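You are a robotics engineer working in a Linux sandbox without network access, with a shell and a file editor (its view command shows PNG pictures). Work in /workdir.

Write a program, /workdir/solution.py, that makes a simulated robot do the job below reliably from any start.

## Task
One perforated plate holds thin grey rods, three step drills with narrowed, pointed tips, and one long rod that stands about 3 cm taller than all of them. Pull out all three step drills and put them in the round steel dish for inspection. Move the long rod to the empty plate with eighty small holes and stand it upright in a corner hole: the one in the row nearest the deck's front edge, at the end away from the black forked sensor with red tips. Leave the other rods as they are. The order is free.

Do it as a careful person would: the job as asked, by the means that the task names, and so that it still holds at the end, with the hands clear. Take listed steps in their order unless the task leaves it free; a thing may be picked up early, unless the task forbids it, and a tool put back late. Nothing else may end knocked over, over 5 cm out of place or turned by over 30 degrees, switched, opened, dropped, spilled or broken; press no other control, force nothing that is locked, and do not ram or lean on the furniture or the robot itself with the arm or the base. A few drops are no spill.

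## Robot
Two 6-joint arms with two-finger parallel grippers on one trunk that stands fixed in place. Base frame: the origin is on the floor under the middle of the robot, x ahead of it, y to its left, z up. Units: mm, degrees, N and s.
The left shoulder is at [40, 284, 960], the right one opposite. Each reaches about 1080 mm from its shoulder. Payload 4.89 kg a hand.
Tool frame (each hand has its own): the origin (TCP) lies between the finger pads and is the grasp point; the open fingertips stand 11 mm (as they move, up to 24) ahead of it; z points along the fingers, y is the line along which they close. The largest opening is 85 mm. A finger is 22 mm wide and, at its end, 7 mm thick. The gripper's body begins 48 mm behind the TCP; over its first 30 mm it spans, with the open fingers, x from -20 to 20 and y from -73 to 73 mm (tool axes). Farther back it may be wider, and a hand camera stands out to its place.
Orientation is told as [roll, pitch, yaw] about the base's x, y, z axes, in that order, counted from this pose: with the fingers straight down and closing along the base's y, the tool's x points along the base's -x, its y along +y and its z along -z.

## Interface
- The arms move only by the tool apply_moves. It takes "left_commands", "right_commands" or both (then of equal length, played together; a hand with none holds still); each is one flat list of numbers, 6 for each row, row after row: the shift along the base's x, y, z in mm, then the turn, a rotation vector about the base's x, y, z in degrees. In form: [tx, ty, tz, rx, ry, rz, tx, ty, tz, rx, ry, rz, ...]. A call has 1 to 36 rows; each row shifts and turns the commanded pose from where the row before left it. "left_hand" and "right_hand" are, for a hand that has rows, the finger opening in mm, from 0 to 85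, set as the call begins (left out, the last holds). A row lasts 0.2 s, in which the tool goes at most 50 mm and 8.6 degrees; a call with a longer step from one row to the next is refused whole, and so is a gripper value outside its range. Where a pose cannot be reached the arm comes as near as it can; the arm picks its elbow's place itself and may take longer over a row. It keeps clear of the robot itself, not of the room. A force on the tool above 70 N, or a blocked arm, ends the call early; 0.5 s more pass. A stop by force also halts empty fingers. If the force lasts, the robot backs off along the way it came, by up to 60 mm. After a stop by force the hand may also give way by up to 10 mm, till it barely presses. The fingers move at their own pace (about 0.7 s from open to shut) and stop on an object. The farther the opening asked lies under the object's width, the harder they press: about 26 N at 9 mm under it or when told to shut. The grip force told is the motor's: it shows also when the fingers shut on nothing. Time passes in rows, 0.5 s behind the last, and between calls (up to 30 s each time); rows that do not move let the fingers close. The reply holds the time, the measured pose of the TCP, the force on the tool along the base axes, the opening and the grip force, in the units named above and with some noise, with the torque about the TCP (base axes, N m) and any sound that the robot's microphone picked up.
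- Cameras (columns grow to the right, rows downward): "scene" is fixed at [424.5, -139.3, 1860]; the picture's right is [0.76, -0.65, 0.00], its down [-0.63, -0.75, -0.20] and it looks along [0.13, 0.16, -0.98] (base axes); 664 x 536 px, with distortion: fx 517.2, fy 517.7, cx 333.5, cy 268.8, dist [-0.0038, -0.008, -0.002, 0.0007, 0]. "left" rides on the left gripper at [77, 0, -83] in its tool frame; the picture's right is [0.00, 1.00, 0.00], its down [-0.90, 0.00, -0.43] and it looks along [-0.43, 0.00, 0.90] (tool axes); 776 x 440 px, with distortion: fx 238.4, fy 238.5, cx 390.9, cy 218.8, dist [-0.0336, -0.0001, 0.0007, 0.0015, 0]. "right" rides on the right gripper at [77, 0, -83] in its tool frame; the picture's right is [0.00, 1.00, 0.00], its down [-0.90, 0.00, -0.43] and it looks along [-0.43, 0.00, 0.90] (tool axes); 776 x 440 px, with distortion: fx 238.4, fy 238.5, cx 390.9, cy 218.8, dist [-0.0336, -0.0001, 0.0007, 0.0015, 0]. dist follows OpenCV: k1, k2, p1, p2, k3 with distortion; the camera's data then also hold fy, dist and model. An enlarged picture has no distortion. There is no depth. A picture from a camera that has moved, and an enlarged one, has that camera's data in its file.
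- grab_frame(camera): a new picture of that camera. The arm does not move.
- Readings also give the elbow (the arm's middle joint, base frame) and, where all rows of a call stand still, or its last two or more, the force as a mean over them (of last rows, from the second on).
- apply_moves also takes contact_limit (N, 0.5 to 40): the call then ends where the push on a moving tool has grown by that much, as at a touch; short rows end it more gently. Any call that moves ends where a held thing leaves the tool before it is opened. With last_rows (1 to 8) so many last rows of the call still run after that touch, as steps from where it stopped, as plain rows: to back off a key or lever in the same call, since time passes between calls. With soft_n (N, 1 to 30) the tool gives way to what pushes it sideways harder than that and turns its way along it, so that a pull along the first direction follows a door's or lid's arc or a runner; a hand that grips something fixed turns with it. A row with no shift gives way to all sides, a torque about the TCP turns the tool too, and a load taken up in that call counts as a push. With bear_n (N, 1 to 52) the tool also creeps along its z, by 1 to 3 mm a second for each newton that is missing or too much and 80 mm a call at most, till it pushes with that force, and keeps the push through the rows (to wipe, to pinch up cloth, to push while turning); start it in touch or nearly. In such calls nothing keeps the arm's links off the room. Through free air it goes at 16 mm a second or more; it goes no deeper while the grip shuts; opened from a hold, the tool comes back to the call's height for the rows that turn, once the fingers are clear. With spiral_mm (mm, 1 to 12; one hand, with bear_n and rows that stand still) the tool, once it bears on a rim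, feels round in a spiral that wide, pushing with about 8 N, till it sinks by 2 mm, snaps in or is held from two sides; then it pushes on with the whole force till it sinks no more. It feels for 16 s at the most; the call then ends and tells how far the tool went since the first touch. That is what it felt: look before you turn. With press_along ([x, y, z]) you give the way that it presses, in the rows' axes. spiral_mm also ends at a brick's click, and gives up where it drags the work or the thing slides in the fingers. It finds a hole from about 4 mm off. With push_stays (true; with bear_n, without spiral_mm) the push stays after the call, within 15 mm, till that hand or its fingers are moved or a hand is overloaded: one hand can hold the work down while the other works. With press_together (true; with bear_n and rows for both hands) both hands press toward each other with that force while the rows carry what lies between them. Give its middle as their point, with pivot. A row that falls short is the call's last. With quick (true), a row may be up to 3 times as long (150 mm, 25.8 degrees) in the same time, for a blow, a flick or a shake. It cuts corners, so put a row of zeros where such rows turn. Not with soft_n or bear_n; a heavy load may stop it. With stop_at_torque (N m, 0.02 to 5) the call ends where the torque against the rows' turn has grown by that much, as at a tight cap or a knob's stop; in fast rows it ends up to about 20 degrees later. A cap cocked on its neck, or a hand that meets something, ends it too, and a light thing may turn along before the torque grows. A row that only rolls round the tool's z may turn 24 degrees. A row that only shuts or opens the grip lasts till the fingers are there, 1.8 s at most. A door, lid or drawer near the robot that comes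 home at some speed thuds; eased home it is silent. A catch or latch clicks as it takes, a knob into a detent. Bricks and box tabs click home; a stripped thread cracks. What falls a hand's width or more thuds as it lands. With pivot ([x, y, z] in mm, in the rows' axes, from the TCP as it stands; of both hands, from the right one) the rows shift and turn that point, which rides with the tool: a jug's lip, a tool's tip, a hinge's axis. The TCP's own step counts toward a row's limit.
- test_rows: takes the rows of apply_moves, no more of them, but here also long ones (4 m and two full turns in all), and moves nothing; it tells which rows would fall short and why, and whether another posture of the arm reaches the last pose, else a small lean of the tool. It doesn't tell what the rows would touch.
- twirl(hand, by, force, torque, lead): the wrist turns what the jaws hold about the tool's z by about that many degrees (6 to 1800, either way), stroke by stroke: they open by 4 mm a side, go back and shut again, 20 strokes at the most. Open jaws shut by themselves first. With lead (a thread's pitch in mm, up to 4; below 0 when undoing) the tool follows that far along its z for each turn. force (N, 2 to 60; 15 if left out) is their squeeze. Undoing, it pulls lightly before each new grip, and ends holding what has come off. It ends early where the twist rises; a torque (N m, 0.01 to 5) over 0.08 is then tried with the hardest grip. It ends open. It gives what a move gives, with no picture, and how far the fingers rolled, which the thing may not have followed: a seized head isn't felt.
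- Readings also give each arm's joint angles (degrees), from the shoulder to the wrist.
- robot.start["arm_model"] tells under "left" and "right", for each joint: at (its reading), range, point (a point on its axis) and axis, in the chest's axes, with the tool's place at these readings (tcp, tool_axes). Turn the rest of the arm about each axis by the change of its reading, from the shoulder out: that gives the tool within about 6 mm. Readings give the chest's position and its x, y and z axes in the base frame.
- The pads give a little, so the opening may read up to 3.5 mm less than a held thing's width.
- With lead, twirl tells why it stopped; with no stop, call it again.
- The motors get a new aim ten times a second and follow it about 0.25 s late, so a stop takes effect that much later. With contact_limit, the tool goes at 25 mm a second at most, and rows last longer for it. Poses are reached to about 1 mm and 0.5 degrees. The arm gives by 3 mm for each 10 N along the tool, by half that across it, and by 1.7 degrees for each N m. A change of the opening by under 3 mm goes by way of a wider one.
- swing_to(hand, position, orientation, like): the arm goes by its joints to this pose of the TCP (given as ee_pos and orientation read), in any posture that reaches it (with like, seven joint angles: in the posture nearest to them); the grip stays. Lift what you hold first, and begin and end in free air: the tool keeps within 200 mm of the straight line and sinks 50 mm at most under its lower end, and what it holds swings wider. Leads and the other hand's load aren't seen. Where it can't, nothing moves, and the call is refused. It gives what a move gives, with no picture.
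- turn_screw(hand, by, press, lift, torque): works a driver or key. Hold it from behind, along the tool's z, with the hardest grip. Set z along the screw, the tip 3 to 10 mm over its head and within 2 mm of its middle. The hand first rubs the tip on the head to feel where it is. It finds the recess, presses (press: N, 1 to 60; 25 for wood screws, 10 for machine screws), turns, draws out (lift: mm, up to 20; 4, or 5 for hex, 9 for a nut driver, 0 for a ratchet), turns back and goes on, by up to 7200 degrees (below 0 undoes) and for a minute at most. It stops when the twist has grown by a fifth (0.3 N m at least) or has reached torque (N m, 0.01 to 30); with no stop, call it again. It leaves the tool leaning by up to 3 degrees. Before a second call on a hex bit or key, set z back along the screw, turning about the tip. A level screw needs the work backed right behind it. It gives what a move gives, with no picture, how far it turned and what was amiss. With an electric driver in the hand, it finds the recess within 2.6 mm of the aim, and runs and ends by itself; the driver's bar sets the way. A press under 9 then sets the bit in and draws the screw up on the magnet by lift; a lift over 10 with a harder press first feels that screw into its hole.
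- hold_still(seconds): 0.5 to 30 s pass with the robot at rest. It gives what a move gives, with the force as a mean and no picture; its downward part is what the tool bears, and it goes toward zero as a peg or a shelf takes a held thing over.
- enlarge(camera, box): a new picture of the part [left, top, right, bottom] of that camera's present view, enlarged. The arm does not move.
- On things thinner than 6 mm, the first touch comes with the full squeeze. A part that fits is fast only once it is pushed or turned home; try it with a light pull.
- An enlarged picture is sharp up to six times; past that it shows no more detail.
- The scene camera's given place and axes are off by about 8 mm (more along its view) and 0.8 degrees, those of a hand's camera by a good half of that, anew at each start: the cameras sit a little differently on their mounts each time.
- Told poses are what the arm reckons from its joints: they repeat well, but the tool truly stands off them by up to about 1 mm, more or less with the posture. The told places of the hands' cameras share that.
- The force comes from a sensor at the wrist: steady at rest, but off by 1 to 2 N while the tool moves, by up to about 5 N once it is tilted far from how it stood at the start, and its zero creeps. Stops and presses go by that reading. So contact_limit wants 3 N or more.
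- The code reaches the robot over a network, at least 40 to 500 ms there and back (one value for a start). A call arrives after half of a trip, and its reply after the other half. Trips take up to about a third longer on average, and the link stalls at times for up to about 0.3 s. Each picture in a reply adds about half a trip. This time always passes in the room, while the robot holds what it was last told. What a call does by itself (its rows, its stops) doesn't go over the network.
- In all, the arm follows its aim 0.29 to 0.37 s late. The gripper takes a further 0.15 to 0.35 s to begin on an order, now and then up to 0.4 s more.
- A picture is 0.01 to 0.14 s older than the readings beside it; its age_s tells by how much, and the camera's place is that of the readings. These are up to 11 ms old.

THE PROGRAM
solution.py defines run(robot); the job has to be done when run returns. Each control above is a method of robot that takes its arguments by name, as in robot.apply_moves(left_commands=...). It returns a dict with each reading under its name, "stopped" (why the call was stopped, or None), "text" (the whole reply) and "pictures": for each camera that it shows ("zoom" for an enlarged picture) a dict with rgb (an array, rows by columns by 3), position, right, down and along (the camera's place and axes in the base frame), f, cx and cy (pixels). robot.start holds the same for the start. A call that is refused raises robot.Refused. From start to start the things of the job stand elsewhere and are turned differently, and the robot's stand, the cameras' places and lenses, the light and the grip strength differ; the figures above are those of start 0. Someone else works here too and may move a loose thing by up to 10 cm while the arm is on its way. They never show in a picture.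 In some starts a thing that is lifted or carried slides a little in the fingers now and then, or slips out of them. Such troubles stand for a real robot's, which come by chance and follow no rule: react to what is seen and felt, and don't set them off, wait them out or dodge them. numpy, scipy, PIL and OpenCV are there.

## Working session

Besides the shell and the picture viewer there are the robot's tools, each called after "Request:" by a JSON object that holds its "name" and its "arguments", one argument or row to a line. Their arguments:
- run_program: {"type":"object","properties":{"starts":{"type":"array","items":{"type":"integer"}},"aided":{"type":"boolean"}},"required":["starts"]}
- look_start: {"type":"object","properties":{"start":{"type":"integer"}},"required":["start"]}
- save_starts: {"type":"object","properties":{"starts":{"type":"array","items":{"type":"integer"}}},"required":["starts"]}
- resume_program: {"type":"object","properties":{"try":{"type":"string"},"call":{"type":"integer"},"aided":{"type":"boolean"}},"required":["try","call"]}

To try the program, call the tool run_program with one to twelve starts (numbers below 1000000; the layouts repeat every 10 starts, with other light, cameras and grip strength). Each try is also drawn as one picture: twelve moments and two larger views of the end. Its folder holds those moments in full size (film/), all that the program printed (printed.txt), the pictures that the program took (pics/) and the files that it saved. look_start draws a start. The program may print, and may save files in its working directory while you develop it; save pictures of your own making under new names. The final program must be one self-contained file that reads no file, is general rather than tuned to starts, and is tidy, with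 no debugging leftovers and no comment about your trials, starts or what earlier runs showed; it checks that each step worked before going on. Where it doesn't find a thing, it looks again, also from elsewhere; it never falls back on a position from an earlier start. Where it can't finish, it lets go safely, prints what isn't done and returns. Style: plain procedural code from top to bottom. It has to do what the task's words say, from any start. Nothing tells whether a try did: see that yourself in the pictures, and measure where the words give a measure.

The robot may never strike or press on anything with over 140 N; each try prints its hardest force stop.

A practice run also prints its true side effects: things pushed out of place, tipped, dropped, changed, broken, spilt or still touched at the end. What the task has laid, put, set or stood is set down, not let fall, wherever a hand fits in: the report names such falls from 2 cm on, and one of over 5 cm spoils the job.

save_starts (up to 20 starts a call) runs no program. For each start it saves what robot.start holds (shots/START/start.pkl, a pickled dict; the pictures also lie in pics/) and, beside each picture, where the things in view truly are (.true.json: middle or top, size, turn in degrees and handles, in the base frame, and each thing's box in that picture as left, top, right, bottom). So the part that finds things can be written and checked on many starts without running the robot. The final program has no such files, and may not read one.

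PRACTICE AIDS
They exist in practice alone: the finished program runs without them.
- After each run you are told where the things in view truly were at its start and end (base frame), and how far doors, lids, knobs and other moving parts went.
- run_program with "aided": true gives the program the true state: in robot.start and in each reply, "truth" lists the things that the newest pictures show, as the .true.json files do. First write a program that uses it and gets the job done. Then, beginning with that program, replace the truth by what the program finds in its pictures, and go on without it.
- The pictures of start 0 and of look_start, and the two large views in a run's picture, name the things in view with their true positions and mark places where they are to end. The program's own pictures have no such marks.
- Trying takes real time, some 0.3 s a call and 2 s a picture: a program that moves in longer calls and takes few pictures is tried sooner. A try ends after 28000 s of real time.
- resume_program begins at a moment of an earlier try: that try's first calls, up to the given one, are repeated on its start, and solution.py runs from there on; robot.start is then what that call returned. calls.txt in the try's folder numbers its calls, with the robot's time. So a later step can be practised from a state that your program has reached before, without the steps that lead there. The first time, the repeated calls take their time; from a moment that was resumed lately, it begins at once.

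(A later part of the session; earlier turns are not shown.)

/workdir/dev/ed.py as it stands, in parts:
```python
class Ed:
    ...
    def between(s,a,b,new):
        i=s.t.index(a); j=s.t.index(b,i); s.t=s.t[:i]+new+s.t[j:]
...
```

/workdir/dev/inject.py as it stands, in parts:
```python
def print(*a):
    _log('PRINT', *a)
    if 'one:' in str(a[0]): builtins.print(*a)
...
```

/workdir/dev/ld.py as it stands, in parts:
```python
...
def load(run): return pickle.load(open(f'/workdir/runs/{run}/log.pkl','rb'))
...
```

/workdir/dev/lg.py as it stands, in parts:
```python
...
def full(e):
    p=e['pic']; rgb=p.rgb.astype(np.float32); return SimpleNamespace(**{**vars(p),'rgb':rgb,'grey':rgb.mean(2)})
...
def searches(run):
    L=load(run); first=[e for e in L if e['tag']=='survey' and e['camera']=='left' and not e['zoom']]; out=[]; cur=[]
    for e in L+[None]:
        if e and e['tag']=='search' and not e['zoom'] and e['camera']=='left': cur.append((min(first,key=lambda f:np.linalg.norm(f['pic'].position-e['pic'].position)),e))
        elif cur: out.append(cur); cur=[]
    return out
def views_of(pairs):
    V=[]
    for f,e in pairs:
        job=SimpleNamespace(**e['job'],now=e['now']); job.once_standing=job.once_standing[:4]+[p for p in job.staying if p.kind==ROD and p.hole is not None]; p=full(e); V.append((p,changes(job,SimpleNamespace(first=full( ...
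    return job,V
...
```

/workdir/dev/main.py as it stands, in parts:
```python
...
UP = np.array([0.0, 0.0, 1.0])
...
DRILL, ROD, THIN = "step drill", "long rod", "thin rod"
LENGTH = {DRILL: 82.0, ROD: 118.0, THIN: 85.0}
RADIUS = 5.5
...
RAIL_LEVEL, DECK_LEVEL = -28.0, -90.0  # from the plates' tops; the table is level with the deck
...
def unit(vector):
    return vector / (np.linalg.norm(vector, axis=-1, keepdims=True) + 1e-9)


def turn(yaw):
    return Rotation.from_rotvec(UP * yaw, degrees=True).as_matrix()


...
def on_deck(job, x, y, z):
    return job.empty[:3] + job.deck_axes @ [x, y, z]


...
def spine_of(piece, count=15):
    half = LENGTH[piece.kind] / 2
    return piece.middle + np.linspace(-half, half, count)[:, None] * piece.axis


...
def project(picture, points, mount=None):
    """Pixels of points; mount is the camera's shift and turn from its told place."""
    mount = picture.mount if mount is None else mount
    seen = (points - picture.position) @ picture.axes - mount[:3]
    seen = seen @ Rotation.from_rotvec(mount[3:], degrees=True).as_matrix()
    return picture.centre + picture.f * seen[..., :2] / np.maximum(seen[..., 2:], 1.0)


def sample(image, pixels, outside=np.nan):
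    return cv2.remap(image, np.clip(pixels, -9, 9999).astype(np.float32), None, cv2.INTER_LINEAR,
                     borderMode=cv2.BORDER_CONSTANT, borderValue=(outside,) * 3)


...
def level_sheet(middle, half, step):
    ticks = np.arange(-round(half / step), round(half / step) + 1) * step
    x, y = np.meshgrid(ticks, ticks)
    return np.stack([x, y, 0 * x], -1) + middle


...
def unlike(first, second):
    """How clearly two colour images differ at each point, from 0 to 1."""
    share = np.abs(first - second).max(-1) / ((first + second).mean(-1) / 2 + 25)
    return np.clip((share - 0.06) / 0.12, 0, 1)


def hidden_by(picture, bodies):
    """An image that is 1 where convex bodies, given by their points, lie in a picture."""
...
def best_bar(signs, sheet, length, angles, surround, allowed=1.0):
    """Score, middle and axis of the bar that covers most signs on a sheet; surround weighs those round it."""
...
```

```bash
cd /workdir/dev; sed -n 900,1000p main.py; echo ------; cat wrap.py; echo ------; cat inject.py; echo ------; cat lg.py; echo -----; cat ed.py ev.sh sh.sh; ls
```

```text
    side = 1 if (lane[-1] if lane else here)[1] > job.dish[1] else -1
    beside = level_stance(job, job.dish + [0, 110 * side, DISH_HEIGHT + 45])
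    via = np.linspace(here, beside, len(lane))
    via[:, :2] = np.reshape(lane, (-1, 3))[:, :2]
    travel(job, beside, via)
    measure_held(job)
    for _ in range(4):
        over_dish = level_stance(job, job.dish + (DISH_HEIGHT + 16) * UP)
        if abs(over_dish[3] - stance_of(job)[3]) > 5:
            travel(job, shifted(over_dish, 20 * UP))
        move(job, [over_dish], step=25)
        if find_dish(job):
            break
    else:
        raise Trouble("the dish does not show from above")
    # Each drill comes down a little to its own side; one that meets the rim is tried further along.
    berth = (-5, 5, 0)[job.to_do.count(DRILL) - 1]
    for along in (0, 6, -6, 12, -12):
        floor = level_stance(job, job.dish + turn(over_dish[3]) @ [along, berth, 0])
        move(job, [shifted(floor, (DISH_HEIGHT + 14) * UP)])
        move(job, [floor], step=2.5, touch=4)
        if stance_of(job)[2] < floor[2] + DISH_HEIGHT - 7:
            break
        rise(job, 14)
    else:
        raise Trouble("the step drill did not go into the dish")
    release(job)
    check_dish(job)


def stand_rod(job):
    """Feel the held rod into its hole, down to the bottom; if the grip does not allow it, lay it aside."""
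    seat = seat_stance(job)
    if seat is not None:
        travel(job, shifted(seat, (HOLE_DEPTH + LONGEST_SLIDE + 20) * UP))
        measure_held(job)
        seat = seat_stance(job)
    if seat is None:
        lay_aside(job)
        return
    move(job, [shifted(seat, (HOLE_DEPTH + 40) * UP)], step=15)
    move(job, [shifted(seat, -2 * UP)], step=3, touch=4)
    if abs(stance_of(job)[2] - seat[2] - HOLE_DEPTH) < 20:
        play(job, "left", np.zeros((5, 6)), bear_n=6, spiral_mm=5, press_along=[0, 0, -1])
    if stance_of(job)[2] > seat[2] + 8:
        raise Trouble("the long rod did not go into its hole")
    release(job)
    back_off(job)
    check_empty_plate(job)


def lay_aside(job):
    """Lay the held piece on the bare deck."""
    spot = on_deck(job, -40, 290, DECK_LEVEL)
    travel(job, level_stance(job, spot + 70 * UP))
    move(job, [level_stance(job, spot)], step=3, touch=4)
    release(job)


def attempt(job, step, *arguments):
    """Run a step; tells whether it went as meant, and prints why if not."""
    try:
        step(job, *arguments)
    except (Trouble, job.robot.Refused) as trouble:
        print(f"{step.__name__}: {trouble}")
        return False
    return True


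def run(robot):
    job = SimpleNamespace(robot=robot, now=dict(robot.start), to_do=[ROD] + [DRILL] * DRILL_COUNT, held=None,
                          pieces=[], staying=[], once_standing=[], cover=0.03, searched=True)
    if any(attempt(job, survey, *lookouts) for lookouts in LOOKOUTS):
        troubles = 0
        for _ in range(MOST_STEPS):
            if job.held and troubles > 3:
                step = lay_aside
            elif job.held:
                step = stand_rod if job.held.kind == ROD else put_in_dish
            elif missing(job) and not job.searched:
                step, job.searched = search, True
            elif job.pieces:
                step = pick
            else:
                break
            troubles = 0 if attempt(job, step) else troubles + 1
            if troubles or not job.held:
                attempt(job, back_off)
            if troubles > 6:
                break
        if job.held:
            attempt(job, lay_aside)
            attempt(job, back_off)
    for kind in job.to_do:
        print("Not done:", "the long rod does not stand in its hole" if kind == ROD else "a step drill is not in the dish")
    if not job.to_do:
        print("Done: the three step drills lie in the dish and the long rod stands in its hole.")
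------

# ======================= dev only
import builtins, pickle, time, traceback, copy
np.set_printoptions(precision=1, suppress=True, linewidth=200, legacy='1.25')
_f = open('log.txt', 'w'); _P = []; _J = []
def _log(*a): builtins.print(*a, file=_f, flush=True)
def print(*a): builtins.print(*a); _log('PRINT', *a)
_N = {'step drill': DRILL, 'long carbide rod': ROD}
def _truth(job): return [t for t in job.now.get('truth', []) if t['name'] in _N]
def _near(job):
    p, R = pose_of(job.now); T = _truth(job)
    if not T: return ''
    t = min(T, key=lambda t: np.linalg.norm(p - t['centre']))
    return f"{t['name'][:4]} {(t['centre'] - p) @ R} tilt {t['tilt']}" if np.linalg.norm(p - t['centre']) < 130 else ''
def _slim(p): return SimpleNamespace(**{**vars(p), 'rgb': p.rgb.astype(np.uint8), 'grey': None})
def _state(job): return copy.deepcopy({k: v for k, v in vars(job).items() if k not in ('robot', 'now', 'near', 'far', 'wide')})
def _hook(name, after=None, enter=False):
    f = globals()[name]
    def g(*a, **k):
        t = time.process_time()
        if enter: _log('>>', name); _J[:] = [a[0]]; _S.append(name)
        try: r = f(*a, **k)
        finally:
            if enter: _S.pop()
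        if after: after(r, *a, **k)
        if time.process_time() - t > 3 and not enter: _log('   cpu', name, round(time.process_time() - t, 1))
        return r
    g.__name__ = name; globals()[name] = g
_S = []
def _played(r, job, hand, rows, **o):
    n = job.now
    _log('  ', hand[0], n['t'], len(rows), stance_of(job, hand), 'gap', n['left_finger_gap'], o or '', (r or '')[:110], n.get('heard', ''), _near(job))
def _looked(r, job, camera, target=None, radius=None):
    _P.append(dict(tag='/'.join(_S), camera=camera, zoom=target is not None, pic=_slim(r), now={k: v for k, v in job.now.items() if k != 'pictures'}, job=_state(job)))
def _measured(r, job):
    p, R = pose_of(job.now)
    _log('MEASURED', job.held.middle, 'slant', round(slant_of(job.held), 1), 'tilt', round(np.degrees(np.arccos(-(R @ job.held.axis)[2])), 1), 'true', _near(job))
def _pieces(r, job, *a):
    T = _truth(job) or [t for t in job.robot.start.get('truth', []) if t['name'] in _N]
    _log('FOUND', 'D', job.empty, 'C', job.full, 'dish', job.dish, 'mounts', job.mounts['left'], job.mounts['right'], 'thin', len(job.staying))
    for p in job.pieces: _log('FOUND  ', p.kind, p.middle, 10 * p.axis, *[(t['centre'], t['tilt'], t.get('yaw', t.get('turn'))) for t in sorted(T, key=lambda t: np.linalg.norm(p.middle - t['centre']))[:1]])
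_hook('play', _played); _hook('look', _looked); _hook('measure_held', _measured, True); _hook('survey', _pieces, True); _hook('search', _pieces, True)
for _n in ('pick', 'put_in_dish', 'stand_rod', 'lay_aside', 'check_empty_plate'): _hook(_n, None, True)
_hook('check_dish', lambda r, job: _log('COVER', round(job.cover, 2), job.to_do), True)
_hook('find_dish', lambda r, job: _log('DISH', r, job.dish, [t['centre'] for t in job.now.get('truth', []) if t['name'] == 'weighing dish']))
_hook('plan_grip', lambda r, job: _log('PLAN', r and (r.piece.kind, round(r.merit, 1), r.stance, r.gap, r.held.middle, round(slant_of(r.held)))))
_hook('best_bar', lambda r, *a: _log('   bar', round(r[0], 2), r[1], 10 * r[2]))
_hook('fit_fallen', lambda r, *a: _log('FALLEN', round(r[0], 2), r[1].middle, 10 * r[1].axis))
for _n in ('spot_plate', 'spot_dish', 'standing_pieces', 'fit_held', 'travel'): _hook(_n)
_run = run
def run(robot):
    try: _run(robot)
    except Exception: _log('CRASH', traceback.format_exc()); raise
    finally: pickle.dump(_P, open('log.pkl', 'wb'))
------

def print(*a):
    _log('PRINT', *a)
    if 'one:' in str(a[0]): builtins.print(*a)
_run2 = run
def run(robot):
    rng = np.random.default_rng(int(robot.start['pictures']['scene']['rgb'].sum()))
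    done = set()
    class R:
        def __getattr__(s, k): return getattr(robot, k)
        def apply_moves(s, **k):
            job = _J[0]; rows = np.reshape(k.get('left_commands', []), (-1, 6))
            key = (len(job.to_do), len(job.pieces))
            if job.held and _S and _S[-1] in ('put_in_dish', 'stand_rod') and len(rows) > 6 and len(k) == 1 and stance_of(job)[0] > 940 and len(done) < 4 and key not in done:
                done.add(key); n = rng.integers(1, len(rows) - 2)
                robot.apply_moves(left_commands=rows[:n].ravel().tolist())
                r = robot.apply_moves(left_commands=rows[n:n + 2].ravel().tolist(), left_hand=16)
                _log('INJECT', job.held.kind, n, len(rows), r['left_ee_pos'])
                return robot.apply_moves(left_commands=[0] * 24, left_hand=0)
            return robot.apply_moves(**k)
    _run2(R())
------
from main import *
from ld import load, sheet
import pickle
np.set_printoptions(precision=1,suppress=True,linewidth=200,legacy='1.25')
def full(e):
    p=e['pic']; rgb=p.rgb.astype(np.float32); return SimpleNamespace(**{**vars(p),'rgb':rgb,'grey':rgb.mean(2)})
def held_pairs(run):
    L=load(run); out=[]; i=0
    while i<len(L)-1:
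        if L[i]['tag'].endswith('measure_held') and L[i+1]['tag'].endswith('measure_held'): out.append((L[i],L[i+1])); i+=2
        else: i+=1
    return out
def searches(run):
    L=load(run); first=[e for e in L if e['tag']=='survey' and e['camera']=='left' and not e['zoom']]; out=[]; cur=[]
    for e in L+[None]:
        if e and e['tag']=='search' and not e['zoom'] and e['camera']=='left': cur.append((min(first,key=lambda f:np.linalg.norm(f['pic'].position-e['pic'].position)),e))
        elif cur: out.append(cur); cur=[]
    return out
def views_of(pairs):
    V=[]
    for f,e in pairs:
        job=SimpleNamespace(**e['job'],now=e['now']); job.once_standing=job.once_standing[:4]+[p for p in job.staying if p.kind==ROD and p.hole is not None]; p=full(e); V.append((p,changes(job,SimpleNamespace(first=full(f)),p)))
    return job,V
def crops(V,P,h=45):
    a=[];b=[]
    for p,c in V:
        u,v=project(p,np.array(P,float))
        if 10<u<c.shape[1]-10 and 10<v<c.shape[0]-10:
            for im,o in((p.rgb,a),(np.dstack([np.nan_to_num(c,nan=.3)*255]*3).astype(np.float32),b)):
                t=cv2.resize(cv2.getRectSubPix(im,(2*h,2*h),(u,v)),(150,150)); cv2.drawMarker(t,(75,75),(255,0,0),0,4); o.append(t)
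    pad=[np.zeros((150,150,3))]*11
    return (a+pad)[:11]+(b+pad)[:11]
-----
class Ed:
    def __init__(s,p='/workdir/dev/main.py'): s.p=p; s.t=open(p).read()
    def __enter__(s): return s
    def __call__(s,a,b):
        assert s.t.count(a)==1,(s.t.count(a),a)
        s.t=s.t.replace(a,b)
    def between(s,a,b,new):
        i=s.t.index(a); j=s.t.index(b,i); s.t=s.t[:i]+new+s.t[j:]
    def __exit__(s,e,*a):
        if e is None: open(s.p,'w').write(s.t)
#!/bin/bash
grep -E "INJECT|PRINT|FALLEN|COVER|FOUND  |PLAN|lay_aside$|CRASH" /workdir/runs/$1/log.txt | grep -vE "\-0. -10.\]|PLAN.*\[ ?95[0-9]" | sed -E "s/array|step |long |put_in_dish: the|out of the fingers|PRINT //g; s/[',]//g" | /workdir/dev/sh.sh
#!/bin/bash
sed -E "s/stopped in row [0-9]+ \(left hand\): the force on the tool changed[^[]*  (step|long)/TOUCH \1/; s/stopped in row [0-9]+ \(left hand\): //; s/; the commanded pose[a-z ]*//; s/\{'contact_limit': ([0-9]+)\}/cl\1/; s/\{'left_hand': ([0-9.]+)\}/g\1/; s/ +/ /g" | cut -c1-170
allpics.pkl
base.py
cal004.pkl
core.py
core_old.py
e1.py
e2.py
ed.py
ev.sh
held.py
inject.py
kin.py
ld.py
lg.py
main.py
mont.py
sh.sh
short.py
t1.py
t2.py
t3.py
t4.py
t5.py
t6.py
t7.py
t8.py
v1.py
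v2.py
v3.py
wrap.py
```

```bash
cd /workdir/dev; ls /workdir/runs; cat ld.py; for r in /workdir/runs/008*; do echo "== $r"; ./ev.sh $(basename $r) | head -32; done
```

```text
002_start9
003_start1
004_start0
004_start1
004_start2
004_start3
004_start4
004_start5
004_start6
004_start7
004_start8
004_start9
005_start0
006_start1
006_start6
007_start0
007_start2
007_start4
007_start5
007_start6
007_start7
008_start10
008_start11
008_start12
008_start13
008_start18
008_start19
import pickle, numpy as np, cv2
def load(run): return pickle.load(open(f'/workdir/runs/{run}/log.pkl','rb'))
def sheet(ims,cols,out='/tmp/m.png',maxw=1500):
    ims=[cv2.cvtColor(np.clip(i,0,255).astype(np.uint8),cv2.COLOR_GRAY2RGB) if i.ndim==2 else np.clip(i,0,255).astype(np.uint8) for i in ims]
    h=max(i.shape[0] for i in ims); w=max(i.shape[1] for i in ims)
    W=np.zeros((h*((len(ims)+cols-1)//cols),w*cols,3),np.uint8)
    for k,i in enumerate(ims): W[h*(k//cols):h*(k//cols)+i.shape[0],w*(k%cols):w*(k%cols)+i.shape[1]]=i
    if W.shape[1]>maxw: W=cv2.resize(W,None,fx=maxw/W.shape[1],fy=maxw/W.shape[1],interpolation=cv2.INTER_AREA)
    cv2.imwrite(out,W[...,::-1])
== /workdir/runs/008_start10
INJECT drill 7 34 [853.5 192.7 1003.1]
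 drill slipped 
COVER 0.0 [rod drill drill drill]
FALLEN 3.75 [812.3 182.8 803.7] [9.6 2.8 0. ]
FOUND drill [812.3 182.8 803.7] [9.6 2.8 0. ] ([808.0 185.0 806.0] 90 106.0)
 drill slipped 
COVER 0.0 [rod drill drill drill]
FALLEN 3.8 [812. 183.2 803.6] [9.6 2.8 0. ]
FALLEN 3.15 [498.2 153.2 803.6] [9.9 1.5 0. ]
FOUND drill [812. 183.2 803.6] [9.6 2.8 0. ] ([808.0 185.0 806.0] 90 106.0)
FOUND drill [498.2 153.2 803.6] [9.9 1.5 0. ] ([495.0 155.0 810.0] 99 -58.0)
INJECT drill 29 35 [455.8 105.7 901.7]
 drill slipped 
COVER 0.0 [drill drill drill]
FALLEN 3.8 [813. 183.2 803.1] [9.5 3.1 0. ]
FALLEN 2.96 [497.7 158. 803.1] [9.7 2.5 0. ]
FALLEN 3.03 [376.3 -55.8 797.4] [-9.5 0.1 -3.2]
FOUND drill [813. 183.2 803.1] [9.5 3.1 0. ] ([808.0 185.0 806.0] 90 106.0)
FOUND drill [497.7 158. 803.1] [9.7 2.5 0. ] ([494.0 159.0 810.0] 99 -66.0)
FOUND drill [376.3 -55.8 797.4] [-9.5 0.1 -3.2] ([399.0 -66.0 806.0] 90 -109.0)
PLAN (drill 6.2 ([ 814.7 183.8 823.5 -341.8 -5. ]) 24.0 ([ 0. -0. 20.4]) 85)
COVER 0.21 [drill drill]
PLAN (drill 5.4 ([ 488. 155.6 822.6 -345.7 0. ]) 24.0 ([10. -0. 19.5]) 90)
pick: the drill slipped 
search: the left hand fell short of its aim
Not done: a drill is not in the dish
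Not done: a drill is not in the dish
== /workdir/runs/008_start11
INJECT drill 30 34 [420.5 -7.7 907.4]
 drill slipped 
COVER 0.0 [rod drill drill drill]
FALLEN 3.8 [469.6 -2.5 804.3] [-9.6 2.8 0. ]
FOUND drill [469.6 -2.5 804.3] [-9.6 2.8 0. ] ([465.0 -9.0 806.0] 90 -108.0)
COVER 0.2 [rod drill drill]
INJECT rod 8 13 [609.1 -116.0 1099.4]
stand_rod: the rod slipped 
COVER 0.2 [rod drill drill]
FALLEN 3.68 [ 510.3 -137.8 804.4] [-8.8 4.7 0. ]
FALLEN 3.77 [470.7 -2.9 804.4] [-9.5 3. 0. ]
FOUND rod [ 510.3 -137.8 804.4] [-8.8 4.7 0. ] ([497.0 -136.0 811.0] 95 -108.0)
FOUND drill [470.7 -2.9 804.4] [-9.5 3. 0. ] ([465.0 -9.0 806.0] 90 -108.0)
COVER 0.36 [rod drill]
PLAN (drill 6.4 ([ 470.7 -2.9 823.9 -197.5 0. ]) 24.0 ([ 0. -0. 19.5]) 90)
COVER 0.53 [rod]
PLAN (rod 2.7 ([ 488.3 -127.3 826.2 -193.3 -30. ]) 31.5 ([-10.3 0. 31.1]) 60)
Done: the three drills lie in the dish and the rod stands in its hole.
== /workdir/runs/008_start12
INJECT drill 23 27 [440.5 304.2 905.9]
 drill slipped 
COVER 0.0 [rod drill drill drill]
FALLEN 2.74 [523.7 315.9 804.3] [10. 0.2 0. ]
FOUND drill [523.7 315.9 804.3] [10. 0.2 0. ] ([522.0 312.0 813.0] 90 89.0)
COVER 0.22 [rod drill drill]
INJECT rod 7 13 [652.3 -11.8 1098.9]
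stand_rod: the rod slipped 
COVER 0.22 [rod drill drill]
FALLEN 2.36 [522.1 316.6 804.5] [10. 0.4 0. ]
FALLEN 0.57 [557.1 298.3 808.2] [-0. -5.5 8.4]
FOUND rod [522.1 316.6 804.5] [10. 0.4 0. ] ([522.0 312.0 813.0] 90 89.0)
FOUND drill [557.1 298.3 808.2] [-0. -5.5 8.4] ([522.0 312.0 813.0] 90 89.0)
PLAN (drill 9.7 ([557.1 301. 826.2 -90.3 40. ]) 24.0 ([-9.6 0. 15.6]) 73)
pick: the fingers did not shut on the drill
COVER 0.23 [rod drill drill]
FALLEN 2.35 [521.1 316.6 804.5] [10. 0.4 0. ]
FALLEN 0.55 [555.3 310.3 788. ] [ 2.1 5. -8.4]
FOUND rod [521.1 316.6 804.5] [10. 0.4 0. ] ([522.0 312.0 813.0] 90 89.0)
FOUND drill [555.3 310.3 788. ] [ 2.1 5. -8.4] ([522.0 312.0 813.0] 90 89.0)
COVER 0.39 [rod drill]
PLAN (rod 3.9 ([ 493.4 315.4 825.5 -177.6 -40. ]) 24.0 ([-7.8 -0. 33.9]) 50)
COVER 0.39 [rod drill]
FALLEN 0.38 [955.7 18.1 862.8] [-1.3 7.7 6.2]
PLAN (drill 9.8 ([608.5 -11.4 917.7 -60. 70. ]) 24.0 ([-7.5 0. 15.8]) 70)
COVER 0.54 [rod]
COVER 0.55 [rod]
FALLEN 0.56 [ 750. 10.1 1066.3] [ 8. -2.3 -5.6]
FOUND rod [ 750. 10.1 1066.3] [ 8. -2.3 -5.6] ([685.0 12.0 896.0] 90 143.0)
PLAN (rod 12.2 ([ 748.4 10.5 1075.8 -196.4 -10. ]) 24.0 ([0. 0. 9.6]) 46)
pick: the fingers did not shut on the rod
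COVER 0.55 [rod]
== /workdir/runs/008_start13
INJECT drill 10 32 [796.2 195.1 986.4]
 drill slipped 
COVER 0.0 [rod drill drill drill]
FALLEN 2.89 [773.4 227.3 804.8] [9.7 2.3 0. ]
FOUND drill [773.4 227.3 804.8] [9.7 2.3 0. ] ([768.0 227.0 806.0] 90 104.0)
COVER 0.23 [rod drill drill]
INJECT rod 2 13 [867.8 -45.3 1099.2]
stand_rod: the rod slipped 
COVER 0.22 [rod drill drill]
FALLEN 2.61 [832. -46. 916.7] [-6. 1.6 -7.8]
FALLEN 2.87 [773.3 227.2 804.8] [9.7 2.4 0. ]
FOUND rod [832. -46. 916.7] [-6. 1.6 -7.8] ([833.0 -51.0 916.0] 146 -104.0)
FOUND drill [773.3 227.2 804.8] [9.7 2.4 0. ] ([768.0 227.0 806.0] 90 104.0)
COVER 0.41 [rod drill]
PLAN (drill 6.4 ([ 773.3 227.2 824.3 -346.3 0. ]) 24.0 ([ 0. -0. 19.5]) 90)
COVER 0.61 [rod]
PLAN (rod -1.5 ([ 802.6 -38.3 909.5 -194.8 -30. ]) 24.0 ([-29.9 -0. 9. ]) 112)
>> lay_aside
COVER 0.6 [rod]
FALLEN 2.66 [634.7 288.7 804.7] [10. -0.7 0. ]
FOUND rod [634.7 288.7 804.7] [10. -0.7 0. ] ([635.0 292.0 806.0] 90 -92.0)
PLAN (rod 6.4 ([ 631.1 289. 826.6 -184. -25. ]) 24.0 ([ 6. -0. 21.4]) 65)
pick: the fingers did not shut on the rod
COVER 0.59 [rod]
FALLEN 2.14 [670.2 385.3 805. ] [10. -0.5 0. ]
FOUND rod [670.2 385.3 805. ] [10. -0.5 0. ] ([670.0 391.0 806.0] 90 -92.0)
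PLAN (rod 6.4 ([ 666.6 385.5 826.9 -182.9 -25. ]) 24.0 ([ 6. -0. 21.4]) 65)
Done: the three drills lie in the dish and the rod stands in its hole.
== /workdir/runs/008_start18
INJECT drill 22 35 [573.2 210.8 918.7]
 drill slipped 
COVER 0.0 [rod drill drill drill]
FALLEN 2.98 [654. 226.3 804.5] [9.7 2.5 0. ]
FOUND drill [654. 226.3 804.5] [9.7 2.5 0. ] ([652.0 230.0 806.0] 90 -72.0)
COVER 0.22 [rod drill drill]
INJECT rod 10 13 [608.1 -116.2 1029.9]
stand_rod: the rod slipped 
COVER 0.22 [drill drill]
FALLEN 3.03 [654. 226.2 804.4] [9.7 2.5 0. ]
FOUND drill [654. 226.2 804.4] [9.7 2.5 0. ] ([652.0 230.0 806.0] 90 -72.0)
INJECT drill 14 36 [751.8 172.1 969.7]
 drill slipped 
COVER 0.22 [drill drill]
FALLEN 3.5 [817.1 180. 804.5] [-9.8 2.1 0. ]
FALLEN 2.97 [653.7 226.2 804.5] [9.7 2.4 0. ]
FOUND drill [817.1 180. 804.5] [-9.8 2.1 0. ] ([815.0 183.0 806.0] 90 -99.0)
FOUND drill [653.7 226.2 804.5] [9.7 2.4 0. ] ([652.0 230.0 806.0] 90 -72.0)
PLAN (drill 6.4 ([ 817.1 180. 824. -192. 0. ]) 24.0 ([ 0. 0. 19.5]) 90)
pick: the drill slipped 
search: the left hand fell short of its aim
Not done: a drill is not in the dish
Not done: a drill is not in the dish
== /workdir/runs/008_start19
INJECT drill 2 31 [936.9 202.7 1024.0]
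 drill slipped 
COVER 0.0 [rod drill drill drill]
FALLEN 3.44 [982.2 343.1 803.5] [10. -0.1 0. ]
FOUND drill [982.2 343.1 803.5] [10. -0.1 0. ] ([982.0 346.0 806.0] 90 87.0)
COVER 0.22 [rod drill drill]
INJECT rod 7 13 [652.2 -11.0 1098.0]
stand_rod: the rod slipped 
COVER 0.21 [rod drill drill]
FALLEN 2.96 [982.9 343.7 803.4] [10. -0.1 0. ]
FALLEN 1.32 [570.3 -8.4 819.9] [-1.5 7.3 6.6]
FOUND rod [982.9 343.7 803.4] [10. -0.1 0. ] ([982.0 346.0 806.0] 90 87.0)
FOUND drill [570.3 -8.4 819.9] [-1.5 7.3 6.6] ([612.0 -37.0 806.0] 90 -113.0)
COVER 0.38 [rod drill]
PLAN (rod 6.4 ([ 979.3 343.7 825.3 -180.3 -25. ]) 24.0 ([ 6. 0. 21.4]) 65)
INJECT rod 11 25 [789.0 169.6 1008.8]
stand_rod: the rod slipped 
COVER 0.38 [rod drill]
FALLEN 1.96 [764.2 378.3 803.4] [-9.4 3.4 0. ]
FALLEN 1.29 [569.9 -7.3 820.4] [-1.4 7.3 6.7]
FOUND rod [764.2 378.3 803.4] [-9.4 3.4 0. ] ([768.0 377.0 806.0] 90 -111.0)
FOUND drill [569.9 -7.3 820.4] [-1.4 7.3 6.7] ([612.0 -37.0 806.0] 90 -113.0)
PLAN (rod 6.4 ([ 760.8 379.5 825.3 -200. -25. ]) 24.0 ([ 6. 0. 21.4]) 65)
COVER 0.38 [rod drill]
FALLEN 1.24 [567.4 -5.4 822.4] [1.3 3.2 9.4]
FOUND rod [567.4 -5.4 822.4] [1.3 3.2 9.4] ([612.0 -37.0 806.0] 90 -113.0)
PLAN (drill 9.8 ([608.1 -10.2 916.5 -60. 70. ]) 24.0 ([-7.5 0. 15.8]) 70)
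 drill did not go into the dish
 drill did not go into the dish
 drill did not go into the dish
 drill did not go into the dish
>> lay_aside
```

```bash
cd /workdir/dev; cat > t9.py <<'E'
# builds a compact test set of searches with truth
from lg import *
import glob,os
T=[]
for r in sorted(glob.glob('/workdir/runs/00[78]*')):
    r=os.path.basename(r)
    for i,pairs in enumerate(searches(r)):
        if len(pairs)<8: continue
        tr={}
        for f,e in pairs:
            for t in e['now'].get('truth',[]):
                if t['name'] in('step drill','long carbide rod') and t['tilt']>15: tr[tuple(np.round(np.array(t['centre'])/8))]=t
        job=pairs[0][1]['job']
        tr=[t for t in tr.values() if np.hypot(*(np.array(t['centre'])-job['dish'])[:2])>40]
        key=str(sorted(t['centre'] for t in tr))
        if any(key==x['key'] for x in T): continue
        T.append(dict(run=r,i=i,pairs=pairs,truth=tr,key=key))
        print(len(T)-1,r,i,len(pairs),job['dish'],[(t['name'][:4],t['centre'],t['tilt'],t.get('turn',t.get('yaw'))) for t in tr])
pickle.dump(T,open('/tmp/fall.pkl','wb'))
print(T[0]['truth'][0])
E
python t9.py; ls -la /tmp/fall.pkl
```

```text
0 007_start5 0 11 [309.2 -28.2 799.9] [('step', [629.0, 246.0, 806.0], 90, -90.0)]
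1 007_start5 1 11 [303.2 -23.2 799.9] [('step', [363.0, 114.0, 806.0], 90, 88.0)]
2 007_start6 0 11 [349.1 369.3 799.4] [('step', [638.0, 344.0, 805.0], 90, 65.0)]
3 007_start6 1 11 [349.1 369.3 799.4] [('step', [422.0, 294.0, 806.0], 90, 90.0)]
4 007_start7 0 11 [458.6  23.5 798.8] [('step', [502.0, 154.0, 811.0], 101, 66.0)]
5 007_start7 1 11 [458.6  22.5 798.8] [('step', [634.0, 295.0, 806.0], 90, -90.0)]
6 008_start10 0 11 [ 418.7 -120.7  797.6] [('step', [808.0, 185.0, 806.0], 90, 106.0)]
7 008_start10 1 11 [ 418.7 -120.7  797.6] [('step', [808.0, 185.0, 806.0], 90, 106.0), ('step', [495.0, 155.0, 810.0], 99, -58.0)]
8 008_start10 2 11 [ 417.7 -125.7  797.6] [('step', [399.0, -66.0, 806.0], 90, -109.0), ('step', [808.0, 185.0, 806.0], 90, 106.0), ('step', [494.0, 159.0, 810.0], 99, -66.0)]
9 008_start11 0 11 [ 419.5 -154.2  798.9] [('step', [465.0, -9.0, 806.0], 90, -108.0)]
10 008_start11 1 11 [ 393.5 -166.2  798.9] [('step', [465.0, -9.0, 806.0], 90, -108.0), ('long', [497.0, -136.0, 811.0], 95, -108.0)]
11 008_start12 0 11 [412.9 189.3 799.2] [('step', [522.0, 312.0, 813.0], 90, 89.0)]
12 008_start12 1 11 [411.9 189.3 799.2] [('step', [522.0, 312.0, 813.0], 90, 89.0), ('long', [685.0, 12.0, 896.0], 90, 143.0)]
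13 008_start12 3 11 [411.9 189.3 799.2] [('long', [685.0, 12.0, 896.0], 90, 143.0)]
14 008_start13 0 11 [384.5  20.5 799.2] [('step', [768.0, 227.0, 806.0], 90, 104.0)]
15 008_start13 1 11 [384.5  20.5 799.2] [('step', [768.0, 227.0, 806.0], 90, 104.0), ('long', [833.0, -51.0, 916.0], 146, -104.0)]
16 008_start13 2 11 [383.5  17.5 799.2] [('long', [635.0, 292.0, 806.0], 90, -92.0)]
17 008_start13 3 11 [383.5  17.5 799.2] [('long', [670.0, 391.0, 806.0], 90, -92.0)]
18 008_start18 0 11 [ 355.7 -158.   799.1] [('step', [652.0, 230.0, 806.0], 90, -72.0)]
19 008_start18 2 11 [ 354.7 -158.   799.1] [('step', [815.0, 183.0, 806.0], 90, -99.0), ('step', [652.0, 230.0, 806.0], 90, -72.0)]
20 008_start19 0 11 [332.    2.2 797.9] [('step', [982.0, 346.0, 806.0], 90, 87.0)]
21 008_start19 1 11 [332.    2.2 797.9] [('step', [982.0, 346.0, 806.0], 90, 87.0), ('long', [612.0, -37.0, 806.0], 90, -113.0)]
22 008_start19 2 11 [332.    2.2 797.9] [('step', [768.0, 377.0, 806.0], 90, -111.0), ('long', [612.0, -37.0, 806.0], 90, -113.0)]
23 008_start19 3 11 [331.    2.2 797.9] [('long', [612.0, -37.0, 806.0], 90, -113.0)]
24 008_start19 4 11 [332.   -1.8 797.9] [('step', [637.0, 344.0, 806.0], 90, -90.0), ('long', [612.0, -37.0, 806.0], 90, -113.0)]
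25 008_start19 5 11 [332.   -1.8 797.9] [('step', [650.0, 347.0, 805.0], 90, -90.0), ('long', [612.0, -37.0, 806.0], 90, -113.0)]
26 008_start19 6 11 [332.   -0.8 797.9] [('step', [653.0, 345.0, 806.0], 90, -90.0), ('long', [612.0, -37.0, 806.0], 90, -113.0)]
27 008_start19 7 11 [332.   -0.8 797.9] [('step', [651.0, 346.0, 806.0], 90, -90.0), ('long', [612.0, -37.0, 806.0], 90, -113.0)]
28 008_start19 8 11 [332.   -1.8 797.9] [('step', [652.0, 347.0, 805.0], 90, -91.0), ('long', [612.0, -37.0, 806.0], 90, -113.0)]
29 008_start19 9 11 [332.   -1.8 797.9] [('step', [651.0, 345.0, 806.0], 90, -90.0), ('long', [612.0, -37.0, 806.0], 90, -113.0)]
{'name': 'step drill', 'centre': [629.0, 246.0, 806.0], 'size': [11.0, 11.0, 82.0], 'yaw': -90.0, 'tilt': 90, 'foot_top_z': [798.0, 813.0]}
-rw-r--r-- 1 agent agent 445804238 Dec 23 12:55 /tmp/fall.pkl
```

```bash
cd /workdir/dev; cat > e3.py <<'E'
from ed import Ed
with Ed() as r:
    r('''def unlike(first, second):
    """How clearly two colour images differ at each point, from 0 to 1."""
    share = np.abs(first - second).max(-1) / ((first + second).mean(-1) / 2 + 25)
    return np.clip((share - 0.06) / 0.12, 0, 1)
''','''def unlike(first, second, full=0.18):
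    """How clearly two colour images differ at each point: 1 where they do by the share full."""
    share = np.abs(first - second).max(-1) / ((first + second).mean(-1) / 2 + 25)
    return np.clip((share - 0.06) / (full - 0.06), 0, 1)
''')
    r('''    return unlike(new, nearest) * (1 - hidden_by(picture, bodies))
''','''    signs = P["mix"] * unlike(new, nearest) + (1 - P["mix"]) * unlike(new, nearest, P["full"]) - P["neg"]
    return cv2.GaussianBlur(signs * (1 - hidden_by(picture, bodies)), (0, 0), P["blur"])
''')
    r.between('def fit_fallen','# ---------------------------------------------------------------- looking round','''P = dict(mix=0.3, full=0.7, neg=0.1, blur=1.0, out=(7, 9))


def fit_fallen(job, views, kind):
    """The fallen piece that explains the changes in several views best, and its score."""
    length = LENGTH[kind]
    along, aside = np.meshgrid(np.arange(-length / 2 - 11, length / 2 + 12, 2), np.r_[-4:5:2, P["out"], -np.array(P["out"])])
    inner = (abs(along) < length / 2) & (abs(aside) < RADIUS)

    def piece_at(x, y, heading, pitch, rest):
        axis = turn(heading) @ [np.cos(np.radians(pitch)), 0, np.sin(np.radians(pitch))]
        middle = np.array([x, y, rest + abs(axis[2]) * length / 2])
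        return SimpleNamespace(kind=kind, middle=middle, axis=axis, hole=None)

    def score(piece, least=-1):
        total = 0.0
        for picture, signs in views:
            across = unit(np.cross(piece.axis, piece.middle - picture.position))
            points = piece.middle + along[..., None] * piece.axis + aside[..., None] * across
            seen = sample(signs, project(picture, points), 0.0)
            total += np.maximum(seen[inner], least).sum() - 0.7 * np.maximum(seen[~inner], 0).sum()
        return total / inner.sum()

    fits = []
    for level in (DECK_LEVEL, RAIL_LEVEL, 0):
        rest = job.empty[2] + level + RADIUS
        for height, pitches in ((0, [0]), (25, [-30, 30])):
            sheet = level_sheet(on_deck(job, 0, 100, level + RADIUS + height), 560, 2.0)
            signs = sum(np.maximum(sample(signs, project(picture, sheet), 0.0), 0) for picture, signs in views)
            _, (x, y, _), axis = best_bar(signs, sheet, length, range(0, 180, 6), -0.7)
            for pitch in pitches:
                guess = np.array([x, y, np.degrees(np.arctan2(axis[1], axis[0])), pitch])
                options = {"initial_simplex": guess + 5 * np.eye(5, 4), "xatol": 0.2, "fatol": 0.01}
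                fit = minimize(lambda free: -score(piece_at(*free, rest)), guess, (), "Nelder-Mead", options=options)
                fits.append(piece_at(*fit.x, rest))
    return max(((score(piece, 0), piece) for piece in fits), key=lambda fit: fit[0])


''')
E
cp main.py main_before_recovery.py; python e3.py
cat > t10.py <<'E'
from lg import *
import main,sys,time
T=pickle.load(open('/tmp/fall.pkl','rb'))[:25]
N={'step drill':DRILL,'long carbide rod':ROD}
def test(verbose):
    E=[];S=[];F=[];W=0
    for k,x in enumerate(T):
        job,V=views_of(x['pairs']); kinds=[N[t['name']] for t in x['truth']]; line=''
        for n in range(len(kinds)+1):
            fits=sorted((fit_fallen(job,V,kd) for kd in (DRILL,ROD)),key=lambda f:-f[0]); s,p=fits[0]
            t=min(x['truth'],key=lambda t:np.linalg.norm(p.middle-t['centre'])); d=p.middle-t['centre']
            if np.linalg.norm(d)<30 and s>.3:
                h=unit(p.axis*[1,1,0]); e=[d@h,d@np.cross(UP,h),d[2],(np.degrees(np.arctan2(h[1],h[0]))-t['yaw'])%180-90,abs(np.degrees(np.arcsin(p.axis[2])))-abs(t['tilt']-90)]
                E.append(e);S.append(s); W+=p.kind!=N[t['name']]
                line+=f" | {p.kind[:4]}{'' if p.kind==N[t['name']] else '!!'} {s:.2f}/{fits[1][0]:.2f} {np.array(e)}"
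            else: F.append(s); line+=f' | false {s:.2f} {p.middle.round()}'
            body=np.concatenate([spine_of(p)+8*w for w in np.r_[np.eye(3),-np.eye(3)]]); V=[(q,c*(1-hidden_by(q,[body]))) for q,c in V]
        if verbose: print(k,line,flush=True)
    E=np.abs(E); print(main.P,len(E),'wrong',W,'mean',E.mean(0),'max',E.max(0),'minS %.2f'%min(S),'false',np.sort(F)[-6:].round(2)*10)
if __name__=='__main__':
    for a in sys.argv[2:] or ['']:
        main.P.update(eval(f'dict({a})')); test(int(sys.argv[1]))
E
time python t10.py 1
```

```text
0  | step 2.31/1.71 [ 1.2  0.3 -0.7  0.6  0. ] | false 0.69 [ 222. -428.  886.]
1  | step 2.29/1.76 [ 2.9  3.8 -0.9 -0.2  0. ] | false 0.59 [1187. -128.  825.]
2  | step 2.03/1.53 [ 1.9 -0.6 -0.5 -0.3  0. ] | false 0.38 [321. 135. 836.]
3  | step 1.52/1.21 [-3.   0.8 -1.2 -4.1  0. ] | false 0.58 [1133.  -28.  828.]
4  | step 2.57/1.86 [ 0.6 -0.8 -2.9 22.1 -5.4] | false 0.66 [203. 491. 828.]
5  | step 1.52/1.18 [-2.8  1.2 -0.9  1.1  0.8] | false 0.63 [188. 492. 821.]
6  | step 3.06/2.31 [ 2.9 -0.7 -2.3 -0.4  0. ] | false 0.03 [832. 230. 886.]
7  | step 3.11/2.35 [ 2.9 -0.4 -2.4 -0.2  0. ] | step 2.20/1.64 [  3.5   1.4  -6.4 -23.   -9. ] | false 0.60 [ 289. -392.  911.]
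8  | step 3.12/2.35 [ 3.  -0.5 -2.9 -0.2  0.1] | step 2.09/1.56 [  5.    3.5  -6.9 -10.5  -9. ] | step 1.19/0.82 [ 7.1 -6.  -2.9 -0.4  0. ] | false 0.61 [ 273. -403.  905.]
9  | step 2.50/1.87 [-2.9 -6.6 -1.7  0.3  0. ] | false 0.18 [525. -17. 951.]
10  | step!! 2.99/2.56 [-13.8  -4.   -6.5  -9.7  -4.9] | step 2.48/1.86 [-3.6 -6.7 -1.5 -0.5  0.1] | false 1.07 [ 336. -134.  804.]
11  | step 2.10/1.56 [ 2.6  2.1 -6.  -0.4  3.8] | false 0.13 [741. -10. 842.]
12  | step 2.06/1.55 [ 3.2  2.  -5.9 -0.4  3.7] | step!! 1.52/1.45 [-20.2   0.6  -1.5   0.4   0. ] | false 0.82 [725.  25. 854.]
13  | step!! 1.50/1.44 [-20.1   0.6  -1.3   0.3   0. ] | false 1.78 [617. -27. 902.]
14  | step 2.64/1.97 [ 4.6 -0.8 -1.1 -0.1  0.1] | false 0.48 [ 379. -259.  889.]
15  | step 2.64/2.01 [ 4.4 -1.  -1.2  0.1  0. ] | step!! 2.03/2.01 [-12.1  16.2  17.4  53.7  14.3] | false 1.87 [810. -54. 843.]
16  | long 2.42/2.03 [ 1.5 -0.2 -1.3 -0.4  0. ] | false 0.20 [ 488. -321.  888.]
17  | long 1.87/1.76 [ 1.3 -1.6 -0.3 -0.8  0.7] | false 0.21 [ 511. -406.  835.]
18  | step 2.47/1.86 [ 1.8 -0.5 -1.5 -0.1  0. ] | false 0.10 [ 825. -181.  836.]
19  | step 3.12/2.33 [-2.6  0.2 -1.5 -0.2  0. ] | step 2.46/1.86 [ 2.1 -0.6 -1.5 -0.3  0. ] | false 0.22 [840. -75. 916.]
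20  | step 2.65/2.02 [ 0.5 -0.6 -2.5  0.3  0. ] | false 0.32 [ 821. -124.  836.]
21  | step 2.66/2.03 [ 0.8 -0.7 -2.6  0.7  0. ] | false 0.77 [572.  12. 855.] | false 0.52 [ 829. -105.  836.]
22  | step 1.81/1.35 [-2.4 -0.8 -2.6  1.9  0. ] | false 0.76 [568.  -1. 827.] | false 0.30 [835. 286. 920.]
23  | false 2.36 [613. -22. 906.] | false 0.79 [565.   1. 827.]
24  | step 2.52/1.88 [ 2.6  0.3 -2.6  0.5  0. ] | false 0.75 [566.   1. 827.] | false 0.24 [920. 364. 813.]
{'mix': 0.3, 'full': 0.7, 'neg': 0.1, 'blur': 1.0, 'out': (7, 9)} 31 wrong 4 mean [4.5 2.1 3.  4.3 1.7] max [20.2 16.2 17.4 53.7 14.3] minS 1.19 false [ 7.9  8.2 10.7 17.8 18.7 23.6]
real	9m19.155s
user	9m22.938s
sys	0m3.782s
```

```bash
cd /workdir/dev; cat > t11.py <<'E'
from lg import *
import sys
T=pickle.load(open('/tmp/fall.pkl','rb'))
ims=[]
def crops2(V,t,h=50):
    a=[];b=[]; P=np.array(t['centre'],float)
    for p,c in V:
        u,v=project(p,P)
        if 10<u<c.shape[1]-10 and 10<v<c.shape[0]-10:
            h=int(75*p.f/np.linalg.norm(P-p.position))
            for im,o in((p.rgb,a),(np.dstack([(c+.1)*230]*3).astype(np.float32),b)):
                q=cv2.resize(cv2.getRectSubPix(im,(2*h,2*h),(u,v)),(200,200)); cv2.drawMarker(q,(100,100),(255,0,0),0,4); o.append(q)
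    pad=[np.zeros((200,200,3))]*11
    return (a+pad)[:7]+(b+pad)[:7]
for k,i in ((9,0),(10,1),(13,0)):
    job,V=views_of(T[k]['pairs']); ims+=crops2(V,T[k]['truth'][i])
sheet(ims,7)
E
python t11.py
```

```text
(no output)
```

View /tmp/m.png

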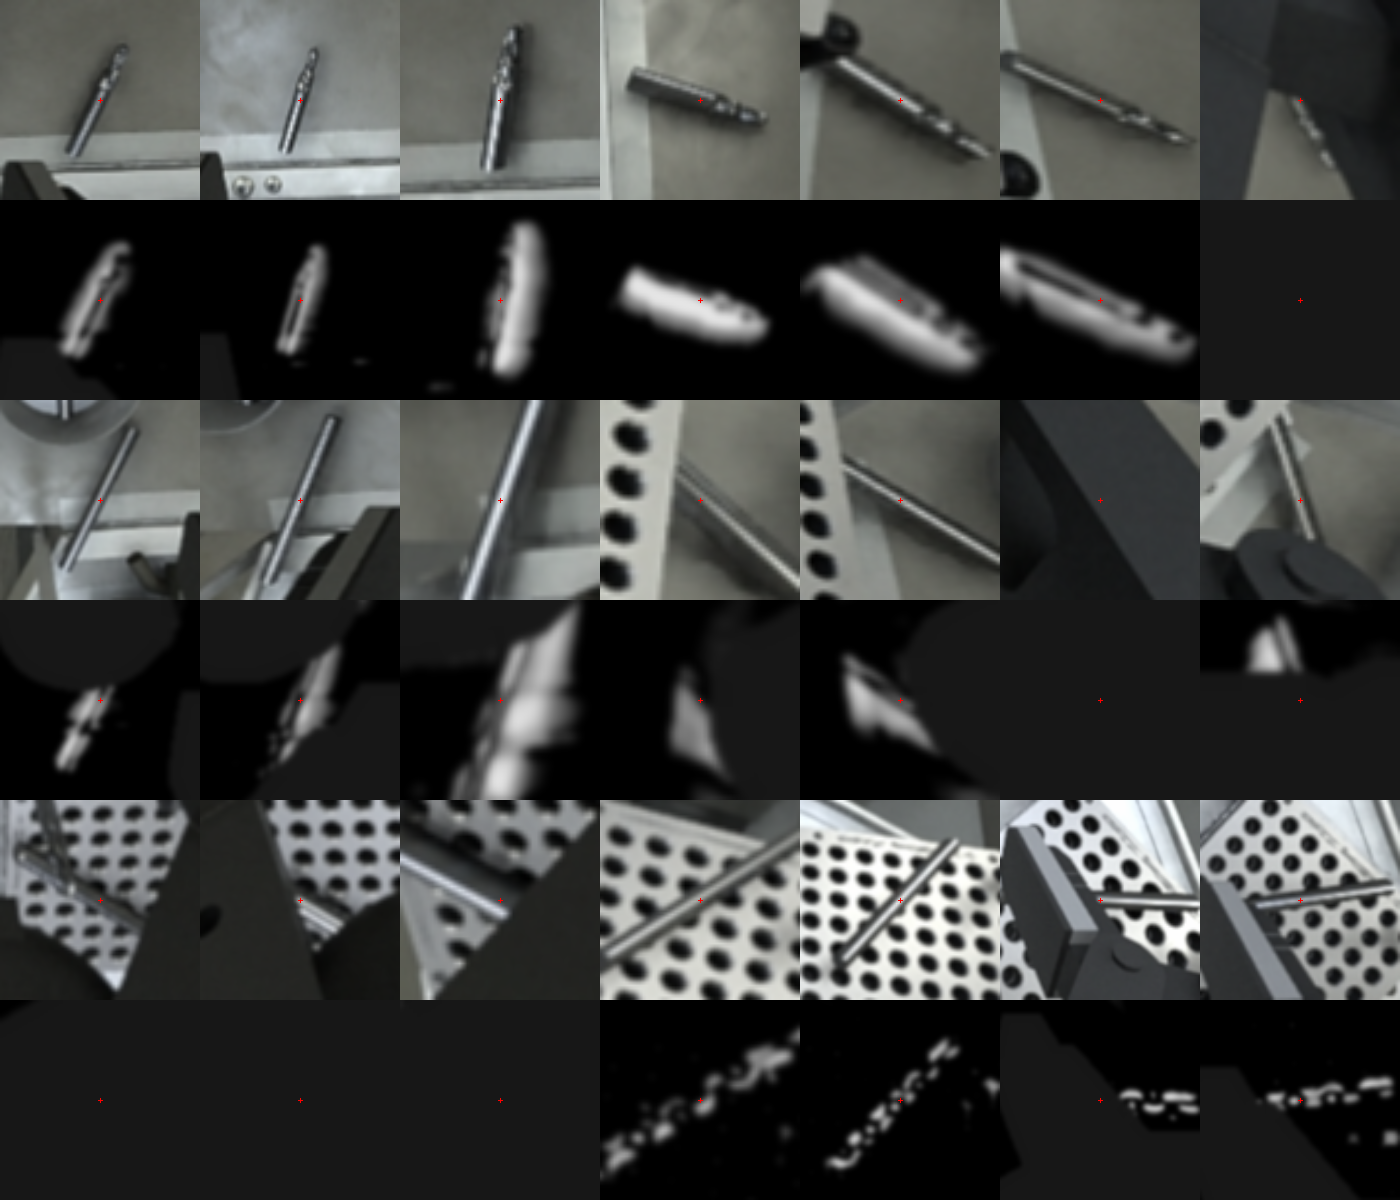

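```bash
cd /workdir/dev; cat > e4.py <<'E'
from ed import Ed
with Ed() as r:
    r('''    signs = P["mix"] * unlike(new, nearest) + (1 - P["mix"]) * unlike(new, nearest, P["full"]) - P["neg"]
''','''    changed = unlike(new, nearest)
    ratio = np.log((new.mean(2) + 15) / (old.mean(2) + 15))
    sharp = np.minimum(abs(ratio - cv2.GaussianBlur(ratio, (0, 0), P["hp"])) / P["c"], 1)
    signs = P["mix"] * changed + (1 - P["mix"]) * sharp * cv2.dilate(changed, None) - P["neg"]
''')
    r('P = dict(mix=0.3, full=0.7,','P = dict(mix=0.25, hp=1.5, c=0.08,')
    r('''def unlike(first, second, full=0.18):
    """How clearly two colour images differ at each point: 1 where they do by the share full."""
    share = np.abs(first - second).max(-1) / ((first + second).mean(-1) / 2 + 25)
    return np.clip((share - 0.06) / (full - 0.06), 0, 1)
''','''def unlike(first, second):
    """How clearly two colour images differ at each point, from 0 to 1."""
    share = np.abs(first - second).max(-1) / ((first + second).mean(-1) / 2 + 25)
    return np.clip((share - 0.06) / 0.12, 0, 1)
''')
E
python e4.py; python t11.py
```

```text
(no output)
```

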